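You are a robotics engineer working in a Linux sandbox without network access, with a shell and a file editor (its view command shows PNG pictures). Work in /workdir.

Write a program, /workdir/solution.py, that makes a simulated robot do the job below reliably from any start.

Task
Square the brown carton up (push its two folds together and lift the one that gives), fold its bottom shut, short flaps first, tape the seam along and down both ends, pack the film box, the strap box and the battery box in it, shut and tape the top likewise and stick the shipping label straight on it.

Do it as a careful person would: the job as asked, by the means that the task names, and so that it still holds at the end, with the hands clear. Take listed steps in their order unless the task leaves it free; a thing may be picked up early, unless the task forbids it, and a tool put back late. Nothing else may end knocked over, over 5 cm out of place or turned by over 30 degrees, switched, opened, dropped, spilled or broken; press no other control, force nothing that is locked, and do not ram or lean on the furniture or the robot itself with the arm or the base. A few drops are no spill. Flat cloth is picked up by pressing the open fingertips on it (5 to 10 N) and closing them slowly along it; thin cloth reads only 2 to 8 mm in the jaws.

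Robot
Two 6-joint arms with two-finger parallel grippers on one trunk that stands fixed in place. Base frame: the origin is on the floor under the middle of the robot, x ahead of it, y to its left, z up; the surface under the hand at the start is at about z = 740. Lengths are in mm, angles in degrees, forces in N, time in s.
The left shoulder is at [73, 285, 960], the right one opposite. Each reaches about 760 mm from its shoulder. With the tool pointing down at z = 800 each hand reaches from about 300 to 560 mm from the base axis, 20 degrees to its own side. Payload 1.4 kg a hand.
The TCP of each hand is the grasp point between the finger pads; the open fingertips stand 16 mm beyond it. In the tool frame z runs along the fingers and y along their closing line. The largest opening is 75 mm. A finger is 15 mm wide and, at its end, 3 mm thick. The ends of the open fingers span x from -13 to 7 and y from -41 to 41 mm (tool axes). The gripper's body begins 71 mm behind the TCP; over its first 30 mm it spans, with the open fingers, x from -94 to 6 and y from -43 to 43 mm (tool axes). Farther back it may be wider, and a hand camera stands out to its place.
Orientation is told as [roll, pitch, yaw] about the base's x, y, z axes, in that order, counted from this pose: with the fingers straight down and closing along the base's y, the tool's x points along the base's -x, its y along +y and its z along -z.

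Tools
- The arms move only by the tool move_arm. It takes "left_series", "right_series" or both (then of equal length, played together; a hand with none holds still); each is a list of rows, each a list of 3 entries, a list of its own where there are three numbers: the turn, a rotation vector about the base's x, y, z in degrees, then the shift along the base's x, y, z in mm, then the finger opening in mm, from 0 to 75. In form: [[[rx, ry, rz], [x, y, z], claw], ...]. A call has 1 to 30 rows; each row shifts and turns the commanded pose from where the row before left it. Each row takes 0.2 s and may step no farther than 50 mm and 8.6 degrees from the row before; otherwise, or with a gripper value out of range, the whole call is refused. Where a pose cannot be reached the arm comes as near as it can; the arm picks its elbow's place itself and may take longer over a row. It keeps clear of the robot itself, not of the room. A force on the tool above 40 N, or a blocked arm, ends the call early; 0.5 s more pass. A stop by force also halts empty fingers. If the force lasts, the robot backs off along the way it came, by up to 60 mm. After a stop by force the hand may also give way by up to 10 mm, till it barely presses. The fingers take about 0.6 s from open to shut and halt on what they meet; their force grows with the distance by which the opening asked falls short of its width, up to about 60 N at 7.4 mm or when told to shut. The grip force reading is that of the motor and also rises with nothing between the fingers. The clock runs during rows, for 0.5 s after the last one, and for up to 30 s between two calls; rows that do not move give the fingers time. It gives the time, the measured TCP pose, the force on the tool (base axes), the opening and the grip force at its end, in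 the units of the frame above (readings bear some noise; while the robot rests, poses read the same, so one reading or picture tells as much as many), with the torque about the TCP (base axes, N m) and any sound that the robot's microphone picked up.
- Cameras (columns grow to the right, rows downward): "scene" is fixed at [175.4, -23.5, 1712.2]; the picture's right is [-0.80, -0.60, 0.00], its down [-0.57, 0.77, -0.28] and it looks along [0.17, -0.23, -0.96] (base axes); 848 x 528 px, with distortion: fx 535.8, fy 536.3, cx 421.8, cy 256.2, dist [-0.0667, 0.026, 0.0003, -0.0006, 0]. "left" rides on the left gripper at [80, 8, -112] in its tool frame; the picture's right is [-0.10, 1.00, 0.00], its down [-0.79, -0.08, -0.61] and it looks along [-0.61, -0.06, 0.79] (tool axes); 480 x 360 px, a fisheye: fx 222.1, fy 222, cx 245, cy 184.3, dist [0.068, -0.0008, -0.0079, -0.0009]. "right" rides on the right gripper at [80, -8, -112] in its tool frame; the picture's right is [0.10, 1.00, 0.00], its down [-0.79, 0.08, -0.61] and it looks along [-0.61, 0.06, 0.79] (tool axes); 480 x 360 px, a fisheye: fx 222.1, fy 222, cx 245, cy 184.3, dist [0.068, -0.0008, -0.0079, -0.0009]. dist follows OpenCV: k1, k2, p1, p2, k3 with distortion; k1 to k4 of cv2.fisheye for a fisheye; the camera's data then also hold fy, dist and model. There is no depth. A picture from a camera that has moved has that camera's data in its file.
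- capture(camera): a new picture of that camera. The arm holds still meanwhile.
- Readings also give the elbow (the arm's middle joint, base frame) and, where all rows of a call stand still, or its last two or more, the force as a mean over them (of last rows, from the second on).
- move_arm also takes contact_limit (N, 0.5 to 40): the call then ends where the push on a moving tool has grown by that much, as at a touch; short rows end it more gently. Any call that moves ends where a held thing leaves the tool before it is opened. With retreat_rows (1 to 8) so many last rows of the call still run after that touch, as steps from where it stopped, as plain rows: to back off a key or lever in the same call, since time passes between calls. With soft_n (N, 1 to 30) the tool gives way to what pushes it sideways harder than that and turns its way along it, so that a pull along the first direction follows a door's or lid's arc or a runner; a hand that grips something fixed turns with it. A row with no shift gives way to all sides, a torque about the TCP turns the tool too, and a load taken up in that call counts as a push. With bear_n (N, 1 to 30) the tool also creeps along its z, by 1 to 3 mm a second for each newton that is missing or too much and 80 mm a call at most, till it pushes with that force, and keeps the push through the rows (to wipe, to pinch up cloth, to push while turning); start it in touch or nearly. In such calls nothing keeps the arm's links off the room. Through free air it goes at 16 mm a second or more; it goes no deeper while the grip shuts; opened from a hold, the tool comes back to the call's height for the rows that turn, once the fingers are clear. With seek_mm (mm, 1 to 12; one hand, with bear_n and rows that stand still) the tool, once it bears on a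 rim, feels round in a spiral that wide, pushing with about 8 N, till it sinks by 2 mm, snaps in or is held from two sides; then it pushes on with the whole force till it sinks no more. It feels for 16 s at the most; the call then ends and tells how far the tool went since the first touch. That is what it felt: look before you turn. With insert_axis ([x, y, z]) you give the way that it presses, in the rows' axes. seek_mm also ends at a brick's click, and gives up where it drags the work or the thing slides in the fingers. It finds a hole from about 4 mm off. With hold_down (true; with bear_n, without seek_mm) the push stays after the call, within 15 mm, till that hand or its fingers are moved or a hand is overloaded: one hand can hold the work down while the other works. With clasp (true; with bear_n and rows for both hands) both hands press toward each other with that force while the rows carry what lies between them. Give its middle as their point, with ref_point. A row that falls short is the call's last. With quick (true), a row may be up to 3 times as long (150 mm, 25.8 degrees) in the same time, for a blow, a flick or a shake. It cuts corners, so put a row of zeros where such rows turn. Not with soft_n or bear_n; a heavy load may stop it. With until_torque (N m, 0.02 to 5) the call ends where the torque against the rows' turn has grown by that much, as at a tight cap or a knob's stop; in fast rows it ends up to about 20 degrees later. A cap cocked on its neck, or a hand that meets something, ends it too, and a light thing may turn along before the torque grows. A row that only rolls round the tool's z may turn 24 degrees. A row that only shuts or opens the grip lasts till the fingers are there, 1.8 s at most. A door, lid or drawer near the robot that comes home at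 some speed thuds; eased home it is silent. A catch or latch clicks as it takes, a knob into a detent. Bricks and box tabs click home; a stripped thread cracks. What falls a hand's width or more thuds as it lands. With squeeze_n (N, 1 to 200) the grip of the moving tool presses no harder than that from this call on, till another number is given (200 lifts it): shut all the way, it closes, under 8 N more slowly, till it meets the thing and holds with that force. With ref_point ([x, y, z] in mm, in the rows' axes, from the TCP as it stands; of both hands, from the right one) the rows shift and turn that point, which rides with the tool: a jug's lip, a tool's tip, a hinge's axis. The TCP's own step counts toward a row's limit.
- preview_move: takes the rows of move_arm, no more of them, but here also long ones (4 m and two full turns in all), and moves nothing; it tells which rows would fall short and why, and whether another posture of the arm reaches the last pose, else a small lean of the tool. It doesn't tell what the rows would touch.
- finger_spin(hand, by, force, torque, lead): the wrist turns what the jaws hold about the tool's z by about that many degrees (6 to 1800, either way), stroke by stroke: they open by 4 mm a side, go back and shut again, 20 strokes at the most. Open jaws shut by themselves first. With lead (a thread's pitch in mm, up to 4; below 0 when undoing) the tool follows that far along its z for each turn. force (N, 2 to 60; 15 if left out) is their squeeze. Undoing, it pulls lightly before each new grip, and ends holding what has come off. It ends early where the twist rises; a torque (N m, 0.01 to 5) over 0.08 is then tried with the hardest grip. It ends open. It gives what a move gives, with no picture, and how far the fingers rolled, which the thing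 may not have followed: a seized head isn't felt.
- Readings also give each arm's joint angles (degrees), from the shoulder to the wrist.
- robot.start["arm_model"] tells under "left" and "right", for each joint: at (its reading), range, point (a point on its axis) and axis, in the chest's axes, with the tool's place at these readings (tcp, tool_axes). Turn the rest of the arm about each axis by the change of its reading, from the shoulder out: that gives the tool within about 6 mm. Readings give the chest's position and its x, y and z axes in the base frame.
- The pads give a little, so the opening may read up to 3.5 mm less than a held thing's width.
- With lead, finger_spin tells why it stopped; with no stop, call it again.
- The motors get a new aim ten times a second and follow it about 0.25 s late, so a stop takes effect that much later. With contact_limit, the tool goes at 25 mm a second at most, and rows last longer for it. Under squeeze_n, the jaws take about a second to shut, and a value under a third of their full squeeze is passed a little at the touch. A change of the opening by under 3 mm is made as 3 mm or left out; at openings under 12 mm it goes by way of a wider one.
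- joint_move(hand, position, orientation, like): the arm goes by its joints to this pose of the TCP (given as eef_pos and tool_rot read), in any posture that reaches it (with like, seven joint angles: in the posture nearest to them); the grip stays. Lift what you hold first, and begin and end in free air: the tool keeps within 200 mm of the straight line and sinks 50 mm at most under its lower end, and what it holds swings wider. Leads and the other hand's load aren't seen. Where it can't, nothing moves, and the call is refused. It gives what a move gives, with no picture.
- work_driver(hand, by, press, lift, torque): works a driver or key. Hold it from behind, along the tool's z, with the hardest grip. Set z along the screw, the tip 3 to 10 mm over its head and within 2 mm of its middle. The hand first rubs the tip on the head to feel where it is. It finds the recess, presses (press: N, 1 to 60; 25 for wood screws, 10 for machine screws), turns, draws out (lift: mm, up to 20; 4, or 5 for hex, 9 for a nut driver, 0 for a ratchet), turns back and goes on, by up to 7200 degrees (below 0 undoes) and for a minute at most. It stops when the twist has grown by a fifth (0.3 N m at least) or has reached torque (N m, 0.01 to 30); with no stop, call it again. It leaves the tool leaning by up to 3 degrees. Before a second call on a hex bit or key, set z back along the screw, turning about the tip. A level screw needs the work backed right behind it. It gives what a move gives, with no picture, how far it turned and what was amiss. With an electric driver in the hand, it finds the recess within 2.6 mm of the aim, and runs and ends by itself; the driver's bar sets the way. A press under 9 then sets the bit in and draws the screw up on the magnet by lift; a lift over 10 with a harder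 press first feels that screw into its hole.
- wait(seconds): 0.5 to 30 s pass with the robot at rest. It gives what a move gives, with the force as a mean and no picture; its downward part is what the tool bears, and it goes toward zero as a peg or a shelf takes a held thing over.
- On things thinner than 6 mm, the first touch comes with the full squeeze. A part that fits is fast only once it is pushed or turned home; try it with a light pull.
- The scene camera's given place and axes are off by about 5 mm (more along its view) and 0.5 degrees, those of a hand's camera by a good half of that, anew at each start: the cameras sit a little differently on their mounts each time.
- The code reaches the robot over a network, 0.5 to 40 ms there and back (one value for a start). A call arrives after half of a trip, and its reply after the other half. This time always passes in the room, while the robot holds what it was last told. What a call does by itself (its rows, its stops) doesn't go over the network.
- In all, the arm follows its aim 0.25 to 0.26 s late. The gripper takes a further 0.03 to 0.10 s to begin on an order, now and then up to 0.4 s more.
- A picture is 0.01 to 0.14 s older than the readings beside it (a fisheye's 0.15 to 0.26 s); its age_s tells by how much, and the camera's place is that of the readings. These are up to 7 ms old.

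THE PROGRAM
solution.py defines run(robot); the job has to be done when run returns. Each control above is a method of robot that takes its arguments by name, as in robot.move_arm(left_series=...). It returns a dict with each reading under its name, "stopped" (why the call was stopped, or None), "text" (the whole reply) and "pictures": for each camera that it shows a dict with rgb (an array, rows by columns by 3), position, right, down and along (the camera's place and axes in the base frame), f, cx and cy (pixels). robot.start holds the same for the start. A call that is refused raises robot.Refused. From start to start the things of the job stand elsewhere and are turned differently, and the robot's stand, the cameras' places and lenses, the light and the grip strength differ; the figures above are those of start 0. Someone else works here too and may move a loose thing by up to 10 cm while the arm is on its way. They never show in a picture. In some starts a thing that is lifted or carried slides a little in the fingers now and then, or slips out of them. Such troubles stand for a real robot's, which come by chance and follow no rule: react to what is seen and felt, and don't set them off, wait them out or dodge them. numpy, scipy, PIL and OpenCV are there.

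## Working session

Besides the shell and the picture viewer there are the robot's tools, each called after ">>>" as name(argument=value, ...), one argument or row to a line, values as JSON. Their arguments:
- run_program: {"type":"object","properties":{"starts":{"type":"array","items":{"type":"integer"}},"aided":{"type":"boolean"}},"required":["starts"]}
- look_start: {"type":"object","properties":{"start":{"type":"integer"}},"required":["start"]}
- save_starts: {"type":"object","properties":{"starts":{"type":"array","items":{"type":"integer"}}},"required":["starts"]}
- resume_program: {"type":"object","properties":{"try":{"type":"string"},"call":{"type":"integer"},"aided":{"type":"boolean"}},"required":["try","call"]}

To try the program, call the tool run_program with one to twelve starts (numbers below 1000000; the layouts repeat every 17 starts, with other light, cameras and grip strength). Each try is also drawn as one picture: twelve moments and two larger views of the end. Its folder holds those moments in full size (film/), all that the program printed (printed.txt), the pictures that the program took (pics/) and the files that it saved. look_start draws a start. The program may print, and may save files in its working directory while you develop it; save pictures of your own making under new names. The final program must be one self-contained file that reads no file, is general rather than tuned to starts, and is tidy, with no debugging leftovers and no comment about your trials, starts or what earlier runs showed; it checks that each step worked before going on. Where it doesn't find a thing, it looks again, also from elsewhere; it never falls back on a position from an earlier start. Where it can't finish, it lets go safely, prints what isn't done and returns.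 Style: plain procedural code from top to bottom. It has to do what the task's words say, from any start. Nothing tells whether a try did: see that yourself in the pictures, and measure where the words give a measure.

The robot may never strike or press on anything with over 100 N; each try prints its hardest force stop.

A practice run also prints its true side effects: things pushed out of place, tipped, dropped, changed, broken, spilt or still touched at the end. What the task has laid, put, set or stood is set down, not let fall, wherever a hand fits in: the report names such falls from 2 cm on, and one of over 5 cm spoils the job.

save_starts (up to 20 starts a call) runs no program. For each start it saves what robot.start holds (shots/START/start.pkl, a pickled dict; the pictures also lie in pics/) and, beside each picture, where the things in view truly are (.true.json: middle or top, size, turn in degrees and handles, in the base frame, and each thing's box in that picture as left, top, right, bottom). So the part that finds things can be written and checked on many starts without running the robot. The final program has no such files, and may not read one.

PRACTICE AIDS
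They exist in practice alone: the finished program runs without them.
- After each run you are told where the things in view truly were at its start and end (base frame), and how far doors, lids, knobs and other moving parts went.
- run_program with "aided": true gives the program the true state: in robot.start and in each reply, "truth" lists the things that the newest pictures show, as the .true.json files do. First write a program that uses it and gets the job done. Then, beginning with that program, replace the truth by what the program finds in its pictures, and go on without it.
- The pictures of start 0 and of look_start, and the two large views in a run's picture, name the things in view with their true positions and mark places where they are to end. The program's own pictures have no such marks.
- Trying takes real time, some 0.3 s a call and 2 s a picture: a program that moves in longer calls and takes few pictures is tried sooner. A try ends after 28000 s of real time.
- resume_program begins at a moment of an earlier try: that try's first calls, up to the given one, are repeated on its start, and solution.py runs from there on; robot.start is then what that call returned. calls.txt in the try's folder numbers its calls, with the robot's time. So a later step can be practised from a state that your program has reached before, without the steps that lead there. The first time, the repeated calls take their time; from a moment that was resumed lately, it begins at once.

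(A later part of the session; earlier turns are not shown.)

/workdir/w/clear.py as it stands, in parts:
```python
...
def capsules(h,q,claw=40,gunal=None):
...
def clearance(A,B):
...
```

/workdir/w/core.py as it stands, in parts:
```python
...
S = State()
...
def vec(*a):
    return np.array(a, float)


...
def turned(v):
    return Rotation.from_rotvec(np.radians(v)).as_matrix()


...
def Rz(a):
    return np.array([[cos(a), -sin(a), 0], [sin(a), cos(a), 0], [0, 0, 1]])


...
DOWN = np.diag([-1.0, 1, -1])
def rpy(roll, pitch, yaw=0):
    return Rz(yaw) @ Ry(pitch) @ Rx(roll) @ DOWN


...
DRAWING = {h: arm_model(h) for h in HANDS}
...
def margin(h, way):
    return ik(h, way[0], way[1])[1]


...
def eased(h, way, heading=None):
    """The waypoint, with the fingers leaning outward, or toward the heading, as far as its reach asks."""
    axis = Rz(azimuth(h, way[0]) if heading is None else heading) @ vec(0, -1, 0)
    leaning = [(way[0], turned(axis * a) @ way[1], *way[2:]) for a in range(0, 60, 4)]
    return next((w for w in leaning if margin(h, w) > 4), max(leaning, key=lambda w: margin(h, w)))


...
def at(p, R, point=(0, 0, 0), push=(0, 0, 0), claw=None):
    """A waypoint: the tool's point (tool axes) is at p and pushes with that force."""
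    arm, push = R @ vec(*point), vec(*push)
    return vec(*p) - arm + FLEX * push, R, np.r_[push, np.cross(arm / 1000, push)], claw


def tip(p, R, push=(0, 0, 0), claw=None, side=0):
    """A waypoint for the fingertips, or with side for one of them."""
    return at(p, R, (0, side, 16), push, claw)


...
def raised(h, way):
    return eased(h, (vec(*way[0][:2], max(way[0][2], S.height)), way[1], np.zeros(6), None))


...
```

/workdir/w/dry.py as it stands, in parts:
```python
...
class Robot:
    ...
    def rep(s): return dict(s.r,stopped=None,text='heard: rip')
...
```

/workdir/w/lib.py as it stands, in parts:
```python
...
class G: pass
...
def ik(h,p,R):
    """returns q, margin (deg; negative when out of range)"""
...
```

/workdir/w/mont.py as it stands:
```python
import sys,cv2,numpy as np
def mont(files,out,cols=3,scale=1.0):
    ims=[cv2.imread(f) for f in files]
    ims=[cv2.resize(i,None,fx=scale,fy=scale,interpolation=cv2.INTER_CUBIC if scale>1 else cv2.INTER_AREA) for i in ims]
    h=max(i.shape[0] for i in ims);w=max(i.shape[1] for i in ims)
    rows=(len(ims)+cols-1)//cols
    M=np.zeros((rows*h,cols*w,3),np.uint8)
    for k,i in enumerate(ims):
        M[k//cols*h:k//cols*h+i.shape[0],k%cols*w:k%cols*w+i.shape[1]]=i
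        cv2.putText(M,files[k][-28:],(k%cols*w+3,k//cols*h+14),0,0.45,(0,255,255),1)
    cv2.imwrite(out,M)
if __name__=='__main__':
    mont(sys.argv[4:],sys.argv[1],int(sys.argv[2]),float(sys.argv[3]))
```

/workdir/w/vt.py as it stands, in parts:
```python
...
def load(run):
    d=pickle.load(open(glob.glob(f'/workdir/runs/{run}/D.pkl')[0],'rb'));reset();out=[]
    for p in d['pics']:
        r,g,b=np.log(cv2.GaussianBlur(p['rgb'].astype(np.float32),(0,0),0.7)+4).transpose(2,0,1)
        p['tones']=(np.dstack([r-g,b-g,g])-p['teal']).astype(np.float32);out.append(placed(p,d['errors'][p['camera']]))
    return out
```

```bash
cd /workdir/w; grep -n "" ../runs/074_start24/log.txt | sed -n '/== step 3/,/== step 5/p' | cut -c1-170; python3 mont.py a.png 4 0.8 ../runs/074_start24/s1[4-9]*.png ../runs/074_start24/s2[0-2]*.png ../runs/074_start29/s2[1-3]*.png
```

```text
46:== step 3 call 115 t 236.9
47: l tip[401 5 950] err[-2 3 -2][0 1 1] F[2 0 1] w74.4
48: r tip[406 -338 950] err[-2 1 -3][0 1 0] F[6 -5 2] w74.8
49:    short  bawa=93 frbofl=1 lebofl=1 letofl=1 lewa=87 riwa=87 [330 -163 866] -90.0 90
50: l tip[405 -66 887] err[4 -12 17][-4 -1 0] F[1 1 5] w74.4
51: r tip[408 -273 877] err[4 9 6][2 -1 0] F[0 -2 6] w74.8
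52:    short  batofl=2 bawa=92 frbofl=1 lebofl=109 letofl=1 lewa=88 ribofl=127 [335 -163 866] -90.0 90
53: l tip[400 -67 880] err[1 1 4][1 -1 1] F[-2 1 5] w20.7
54: r tip[400 -269 877] err[-2 -1 0][-1 0 -1] F[2 0 -1] w19.1
55:    short  bawa=90 frbofl=1 frtofl=1 lebofl=149 letofl=1 lewa=90 ribofl=157 [329 -165 867] -91.0 90
56:  see carton scene [410 -168 0] q0.88 (0, 90)  [330 -162 866] -91.0 90
57:== step 4 call 128 t 268.3
58: l tip[487 -84 971] err[0 0 1][0 0 0] F[-7 3 0] w2.6
59:    pinch  bawa=92 frtofl=1 lebofl=88 letofl=1 lewa=88 ribofl=94 [331 -165 867] -90.0 90
60: l tip[433 -82 922] err[-1 3 -3][1 0 0] F[2 1 7] w2.6
61:    down  babofl=80 batofl=2 bawa=91 lebofl=89 letofl=1 lewa=89 ribofl=94 [333 -166 866] -90.0 90
62: l tip[334 -84 967] err[1 1 -3][0 1 1] F[-3 4 1] w2.6
63:    pinch  babofl=46 bawa=92 lebofl=88 letofl=1 lewa=88 ribofl=94 [333 -161 867] -89.0 90
64: l tip[420 -79 960] err[34 6 35][-6 -15 3] F[2 4 16] w2.9
65:    down  babofl=46 batofl=7 bawa=90 frbofl=52 lebofl=88 letofl=1 lewa=90 ribofl=94 [369 -167 900] -87.0 101
66:  see carton scene [420 -152 -11] q0.90 (45, 90)  [342 -134 866] -100.0 90
67:== step 5 call 158 t 325.1
```

View /workdir/w/a.png

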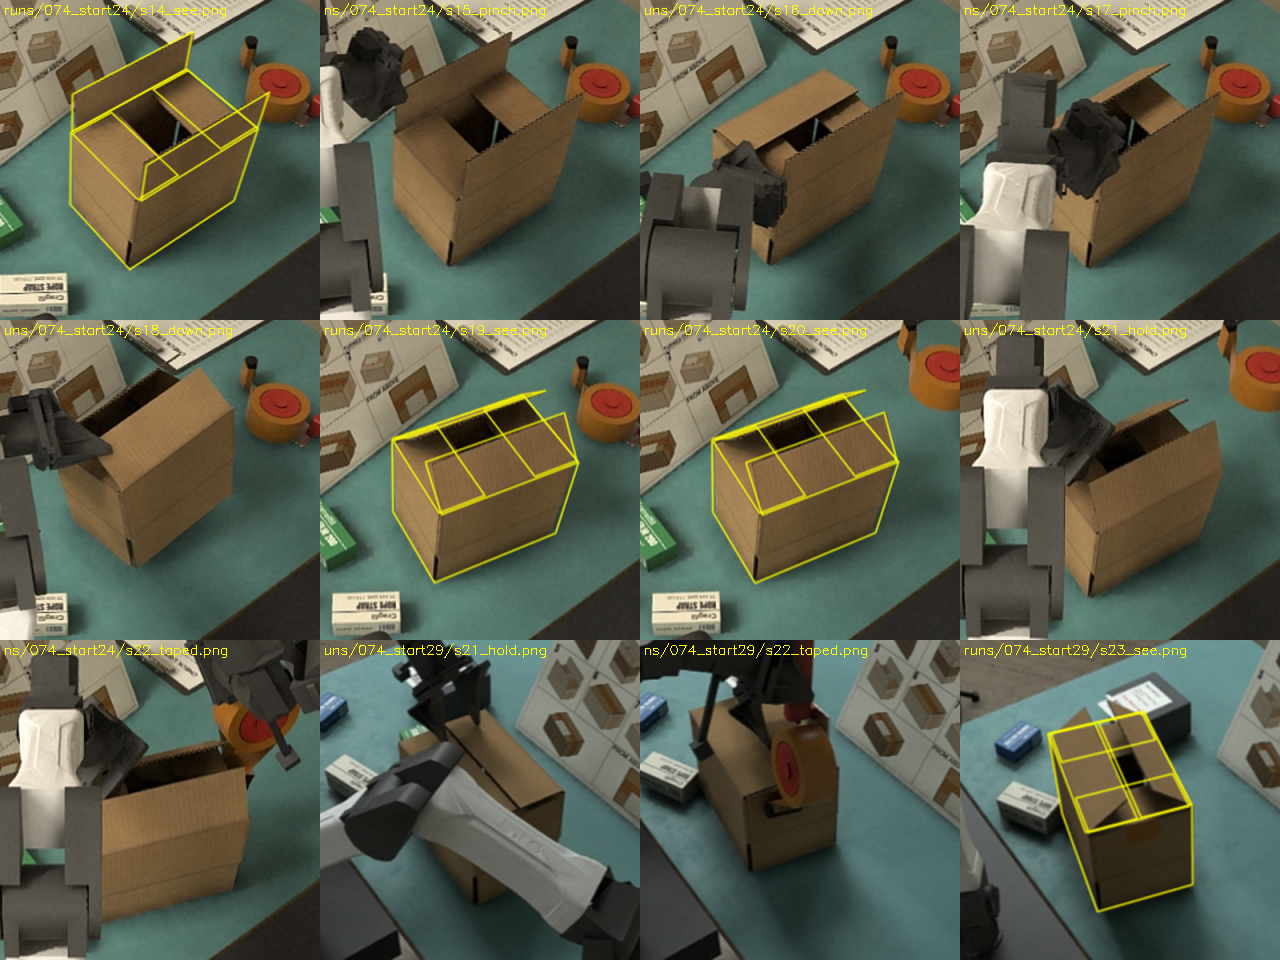

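```bash
cd /workdir/w; cat clear.py; echo ------; cat dry.py; echo -----; cat lay.py | head -30; python3 -c "
import pickle
for f in ('prev.pkl','prev2.pkl'):
    d=pickle.load(open(f,'rb'));print(type(d),len(d));print(d[0] if isinstance(d,list) else list(d.items())[:2])"
```

```text
from core import *
def capsules(h,q,claw=40,gunal=None):
    P,ax,p,R=links(h,q);T=lambda *a:p+R@vec(*a)
    e,k=P[2],P[3];f=unit(k-e);up=np.cross(f,ax[1]);bend=e+55*up+30*f
    C=[(P[0],P[1],60,'base'),(P[1],e,48,'upper'),(e,bend,48,'elbow'),(bend,k,42,'fore'),(k,P[4],45,'wrist'),(P[4],T(-44,0,-110),40,'neck'),
       (T(-75,-25,-88),T(-75,25,-88),22,'body'),(T(-12,-25,-88),T(-12,25,-88),22,'body'),(T(-44,-25,-90),T(-44,25,-90),25,'body'),(T(0,0,-130),T(80,0,-112),16,'cam')]
    C+=[(T(-15,s*(claw/2+8),-65),T(-3,s*(claw/2+2),10),10,'finger') for s in (1,-1)]
    if gunal is not None:
        G=lambda u,v:T((u+60)*cos(gunal),-(v+17),(u+60)*sin(gunal))
        C+=[(G(-145,-17),G(-20,-17),18,'handle'),(G(37,8),G(37,8),58,'roll'),(G(80,-30),G(125,-32),30,'head')]
    return C
def clearance(A,B):
    best=(1e9,)
    t=np.linspace(0,1,9)[:,None]
    for a in A:
        pa=a[0]+t*(a[1]-a[0])
        for b in B:
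            pb=b[0]+t*(b[1]-b[0]);d=np.linalg.norm(pa[:,None]-pb[None],axis=2).min()-a[2]-b[2]
            if d<best[0]: best=(round(d),a[3],b[3])
    return best
------
"""dry run of job.py on an ideal robot with ideal sight. usage: dry.py [layouts]"""
import sys,os,io,pickle;sys.path.insert(0,'/workdir/w')
import job,dbg,core;from job import *
from lib import R2rpy
from lay import L
os.makedirs('/tmp/dry',exist_ok=True);os.chdir('/tmp/dry')
GUN=pickle.load(open('/workdir/w/gun.pkl','rb'))
class Robot:
    Refused=ValueError
    def __init__(s,k): s.start=pickle.load(open(f'/workdir/shots/{k}/start.pkl','rb'));s.r=dict(s.start);s.P={h:(np.array(s.r[h+'_eef_pos']),rpy(*s.r[h+'_tool_rot'])) for h in HANDS}
    def rep(s): return dict(s.r,stopped=None,text='heard: rip')
    def move_arm(s,**k):
        for h in HANDS:
            if h+'_series' in k:
                rows=k[h+'_series'];assert 0<len(rows)<=30
                for a,b,c in rows: assert np.linalg.norm(a)<=8.6 and np.linalg.norm(b)<=50 and 0<=c<=75,(a,b,c)
                p,R=S.aim[h][:2];q=ik(h,p,R)[0];s.r[h+'_eef_pos']=p.tolist();s.r[h+'_tool_rot']=R2rpy(R).tolist();s.r[h+'_width']=rows[-1][2];s.r[h+'_joint angles']=np.insert(q,2,0).tolist()
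        s.r['time']+=.5+.2*len(rows);return s.rep()
    def wait(s,seconds): s.r['time']+=seconds;return s.rep()
def survey():
    T=L[K];c=T['brown carton inside'];S.errors={};S.parking={h:(100*SIDE[h],260) for h in HANDS}
    S.carton=np.r_[(vec(*c['top'])+Rz(c['yaw']+90)@vec(45,0,0))[:2],c['yaw']+90];S.edge=GUN[K][0]-214
    S.things={n:vec(*T[n]['centre'][:2],T[n]['yaw']) for n in BOXES};S.things['tape gun']=vec(*GUN[K],10)
    t=T['shipping label'];S.things['label']=vec(*t['centre'][:2],t['yaw']+90);park();S.gun_home=S.things['tape gun']
def see_carton(shapes):
    park(*[h for h in HANDS if S.load[h] is None]);f=sys._getframe(1)
    if f.f_code.co_name=='see_flaps': return list(shapes)[0 if sys._getframe(2).f_code.co_name=='fold_short_flaps' else -1]
    if f.f_code.co_name=='square_up': return 0 if S.claw['right']==75 else 90
    return 90 if 90 in shapes else list(shapes)[0]
job.STEPS[0]=('',survey);job.see_carton=see_carton;job.find=lambda *n:(park(),n==('tape gun',) and S.things.update({'tape gun':S.gun_home}));job.roller=lambda p:0;job.still_there=lambda h,n:True;job.show=lambda *a:0
for n in ('holds','taped','label_lies'): setattr(job,n,lambda *a,**k:True)
dbg.D.dry=True;out=sys.stdout
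for K in map(int,sys.argv[1:]) if sys.argv[1:] else range(17):
    try: dbg.begin(job,Robot(K))
    finally: sys.stdout=out
    step='';o=[];cnt={}
    for l in open('log.txt'):
        l=l.strip()
        if l.startswith('=='): step=l.split()[2]
        elif l.startswith('UNREACH'):
            k=(step,l.split()[1]);cnt[k]=cnt.get(k,0)+1
            if cnt[k]==1: o.append('\n     '+step+l[7:])
        elif not l.startswith(tuple(os.environ.get('X','heard,clasp,direct,relay,END').split(','))): o.append(l)
    print(K,*o[:int(os.environ.get('N',14))])
-----
import json,glob,numpy as np
L={}
for s in range(17):
    T={}
    for f in sorted(glob.glob(f'/workdir/shots/{s}/pics/*.true.json')):
        for t in json.load(open(f))['things']: T[t['name']]=t
    L[s]=T
if __name__=='__main__':
    for s,T in L.items():
        g=lambda n:(*map(int,T[n].get('centre',T[n].get('top'))[:2]),int(T[n]['yaw'])) if n in T else None
        print(s,*[f"{k}{g(n)}" for k,n in (('C','brown carton inside'),('F','film box'),('S','strap box'),('B','battery box'),('L','label feeder'),('G','red tape gun'))])
<class 'list'> 240
((450, -200), 848, (30, -90, -45, 0, 80), array([ 66.19126165,  66.05522516,  82.53527628, -47.93796359,
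       169.84612991, -75.35769386]), array([40.17846049, 70.58250218, 33.62814583, 64.06051187, 73.57814368,
        2.68441672]), 'left hand would fall short: row 3 (row 3: the arm would meet the other arm; short by 13.0 mm and 3.0 degrees; no clear posture reaches the last pose from here; it does with the tool turned by [1.0, -14.0, 5.0] degrees about the base axes)')
<class 'list'> 19
((450, -200), 848, 10, (40, -50, 90, 35, 70), 5, 'left hand would fall short: row 4, 5 (row 4: the arm would meet the other arm; short by 63.0 mm and 6.0 degrees; no clear posture reaches the last pose from here)')
```

```bash
cd /workdir/w; python3 lay.py; python3 - <<'E'
import re
s=open('dry.py').read()
s=s.replace("from lay import L\n","from lay import L\nfrom clear import capsules,clearance\nimport traceback\n")
s=s.replace("        s.r['time']+=.5+.2*len(rows);return s.rep()","""        for i in range(len(rows)):
            for h in HANDS:
                if h+'_series' in k: a,b,c=k[h+'_series'][i];s.P[h]=(s.P[h][0]+b,turned(a)@s.P[h][1])
            if np.linalg.norm(s.P['left'][0]-s.P['right'][0])<450 and (i%2 or i==len(rows)-1):
                g=clearance(*[capsules(h,ik(h,*s.P[h])[0],S.claw[h]) for h in HANDS])
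                if g[0]<int(os.environ.get('G',45)):
                    f=[f for f in traceback.extract_stack() if f.filename.endswith('job.py')][-1];print('GAP',f.name+':'+str(f.lineno),*g)
        s.r['time']+=.5+.2*len(rows);return s.rep()""")
s=s.replace("        elif not l.startswith(tuple","""        elif l.startswith('GAP'):
            w=l.split();k=(step,w[1]);G[k]=min(G.get(k,(99,)),(int(w[2]),w[3],w[4]))
        elif not l.startswith(tuple""").replace("cnt={}\n","cnt={};G={}\n").replace("print(K,*o[:int(os.environ.get('N',14))])","print(K,*o[:int(os.environ.get('N',14))],*[f'\\n     GAP {k[0]} {k[1]} {g[0]} {g[1]}/{g[2]}' for k,g in G.items() if int(k[0])<9 or int(k[0])>14 or not os.environ.get('B')])")
open('dry.py','w').write(s)
E
B=1 X=heard,clasp,direct,relay,END,squaring,label python3 dry.py 7 12 0
```

```text
0 C(276, -274, -66) F(485, -88, 177) S(314, -70, 33) B(304, 76, 45) L(516, 72, -116) GNone
1 C(447, -258, -110) F(607, -103, -176) S(463, -73, 5) B(518, 119, 5) LNone GNone
2 C(405, -255, -90) F(575, -94, 159) S(371, -16, -1) B(455, 103, -18) L(581, 50, -90) GNone
3 C(413, -163, -97) F(540, 37, -99) S(375, 62, 147) B(533, 206, 91) LNone GNone
4 C(385, -94, -87) F(505, 111, 12) S(359, 144, 35) B(299, 252, -76) L(528, 310, -73) GNone
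5 C(316, -230, -78) F(563, -100, -13) S(355, -21, -143) B(267, 148, -52) L(521, 151, -104) G(414, -616, 10)
6 C(355, -205, -90) F(585, -34, -140) S(379, -10, -82) B(251, 42, 142) L(531, 100, -90) G(414, -616, 10)
7 C(346, -141, -86) F(529, 60, 175) S(367, 78, 55) B(363, 308, 100) L(525, 237, -72) GNone
8 C(430, -156, -91) F(542, 49, -7) S(399, 57, -156) B(361, 163, -52) L(555, 211, -103) GNone
9 C(245, -83, -90) F(482, 106, 173) S(348, 175, 11) B(359, 276, -166) L(485, 224, -96) GNone
10 C(502, -240, -102) F(609, -36, 20) S(468, -23, 150) B(440, 110, 75) LNone GNone
11 C(400, -152, -58) F(347, 106, 178) S(571, 90, -21) B(434, 312, 160) L(594, 246, -67) G(464, -516, 10)
12 C(345, -283, -107) F(430, -77, -96) S(286, -63, 106) B(329, 142, -158) L(554, 50, -89) GNone
13 C(534, -248, -114) F(681, -52, -22) S(413, -71, -21) B(387, 47, 114) L(537, 128, -69) GNone
14 C(229, -120, -89) F(427, 43, -26) S(277, 97, -101) B(266, 263, 172) L(451, 252, -116) GNone
15 C(466, -91, -99) F(684, 59, 25) S(438, 132, -30) B(488, 291, -56) L(676, 196, -80) GNone
16 C(348, -61, -90) F(590, 92, 1) S(390, 107, -8) B(395, 232, 62) L(562, 227, -56) GNone
7 work place [ 430. -180.    0.] 
     16 left [462. -65. 938.] [  30.   30.  110.  -14.   36. -120.] 
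     GAP 16 stick_label:747 -7 finger/body 
     GAP 16 stick_label:748 1 finger/body
12 work place [ 400. -310.    0.] 
     8 left [ 406. -187.  845.] [44. 81. 14. 63. 62. 52.] 
     GAP 6 turn_round:500 -13 body/upper 
     GAP 6 turn_round:501 -11 body/upper 
     GAP 16 stick_label:747 -7 finger/body 
     GAP 16 stick_label:748 2 finger/body
0 work place [ 400. -270.    0.] 
     GAP 6 turn_round:500 7 body/upper 
     GAP 6 turn_round:501 10 body/upper 
     GAP 16 stick_label:747 -8 finger/body 
     GAP 16 stick_label:748 -1 finger/body
```

```bash
cd /workdir/w; cat > t30.py <<'E'
from job import *
from clear import capsules,clearance
S.arm=dict(DRAWING);S.hinge=917;S.height=1070
def gap(l,r): return clearance(capsules('left',ik('left',*l[:2])[0],0),capsules('right',ik('right',*r[:2])[0],0))
def P(place,half,lever,out,up,head,lean,roll,rl):
    Z, middle = Rz(place[2]), vec(*place[:2], S.hinge - 33 + up)
    arm = Z @ vec(half + out, -lever, 0)
    return eased('left', tip(middle - arm, rpy(0, -lean, head)@Rz(roll), claw=0)), eased('right', at(middle + arm, Z @ DOWN, (7, 0, 16), claw=0))
for place in (vec(400,-310,0),vec(400,-270,0),vec(440,-280,0)):
  print(place)
  for head,lean,roll in ((-42,40,0),(-70,40,0),(-70,55,0),(-80,55,0),(-80,65,0),(-70,55,90),(-70,55,-90),(-70,55,45),(-70,55,-45)):
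    o=[]
    for out,up in ((0,0),(20,0),(20,70)):
        l,r=P(place,114,58,out,up,head,lean,roll,0);o.append((gap(l,r)[0],round(margin('left',l))))
    o.append(gap(raised('left',l),raised('right',r)))
    print('  ',head,lean,roll,o)
E
python3 t30.py
```

```text
[ 400. -310.    0.]
   -42 40 0 [(10, 26), (-3, 30), (-11, 9), (11, 'body', 'elbow')]
   -70 40 0 [(18, 37), (8, 43), (1, 21), (16, 'body', 'elbow')]
   -70 55 0 [(43, 80), (34, 82), (31, 74), (31, 'body', 'elbow')]
   -80 55 0 [(50, 75), (42, 77), (38, 72), (37, 'body', 'elbow')]
   -80 65 0 [(70, 67), (61, 65), (56, 75), (52, 'finger', 'upper')]
   -70 55 90 [(47, 30), (39, 31), (33, 31), (41, 'body', 'upper')]
   -70 55 -90 [(76, 33), (67, 32), (68, 32), (56, 'finger', 'upper')]
   -70 55 45 [(40, 74), (31, 75), (28, 75), (31, 'body', 'upper')]
   -70 55 -45 [(82, 77), (73, 76), (63, 76), (53, 'finger', 'upper')]
[ 400. -270.    0.]
   -42 40 0 [(34, 55), (24, 59), (16, 37), (23, 'body', 'elbow')]
   -70 40 0 [(43, 65), (35, 66), (28, 48), (35, 'body', 'elbow')]
   -70 55 0 [(70, 73), (64, 71), (59, 79), (58, 'body', 'elbow')]
   -80 55 0 [(77, 74), (71, 72), (65, 75), (64, 'body', 'upper')]
   -80 65 0 [(97, 63), (91, 61), (85, 68), (75, 'finger', 'upper')]
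   -70 55 90 [(77, 29), (71, 30), (65, 30), (69, 'body', 'upper')]
   -70 55 -90 [(109, 34), (101, 33), (100, 33), (79, 'finger', 'upper')]
   -70 55 45 [(68, 69), (61, 68), (56, 74), (57, 'body', 'upper')]
   -70 55 -45 [(107, 71), (99, 68), (91, 76), (77, 'finger', 'upper')]
[ 440. -280.    0.]
   -42 40 0 [(35, 38), (43, 43), (15, 21), (31, 'body', 'elbow')]
   -70 40 0 [(44, 45), (50, 52), (26, 29), (41, 'body', 'elbow')]
   -70 55 0 [(69, 81), (73, 79), (56, 79), (55, 'body', 'elbow')]
   -80 55 0 [(76, 71), (81, 72), (62, 72), (63, 'body', 'elbow')]
   -80 65 0 [(96, 67), (100, 65), (82, 70), (81, 'body', 'upper')]
   -70 55 90 [(77, 26), (77, 27), (60, 27), (59, 'body', 'upper')]
   -70 55 -90 [(108, 37), (108, 35), (94, 35), (95, 'cam', 'upper')]
   -70 55 45 [(67, 70), (70, 71), (52, 71), (52, 'body', 'elbow')]
   -70 55 -45 [(107, 78), (115, 77), (91, 79), (91, 'body', 'elbow')]
```

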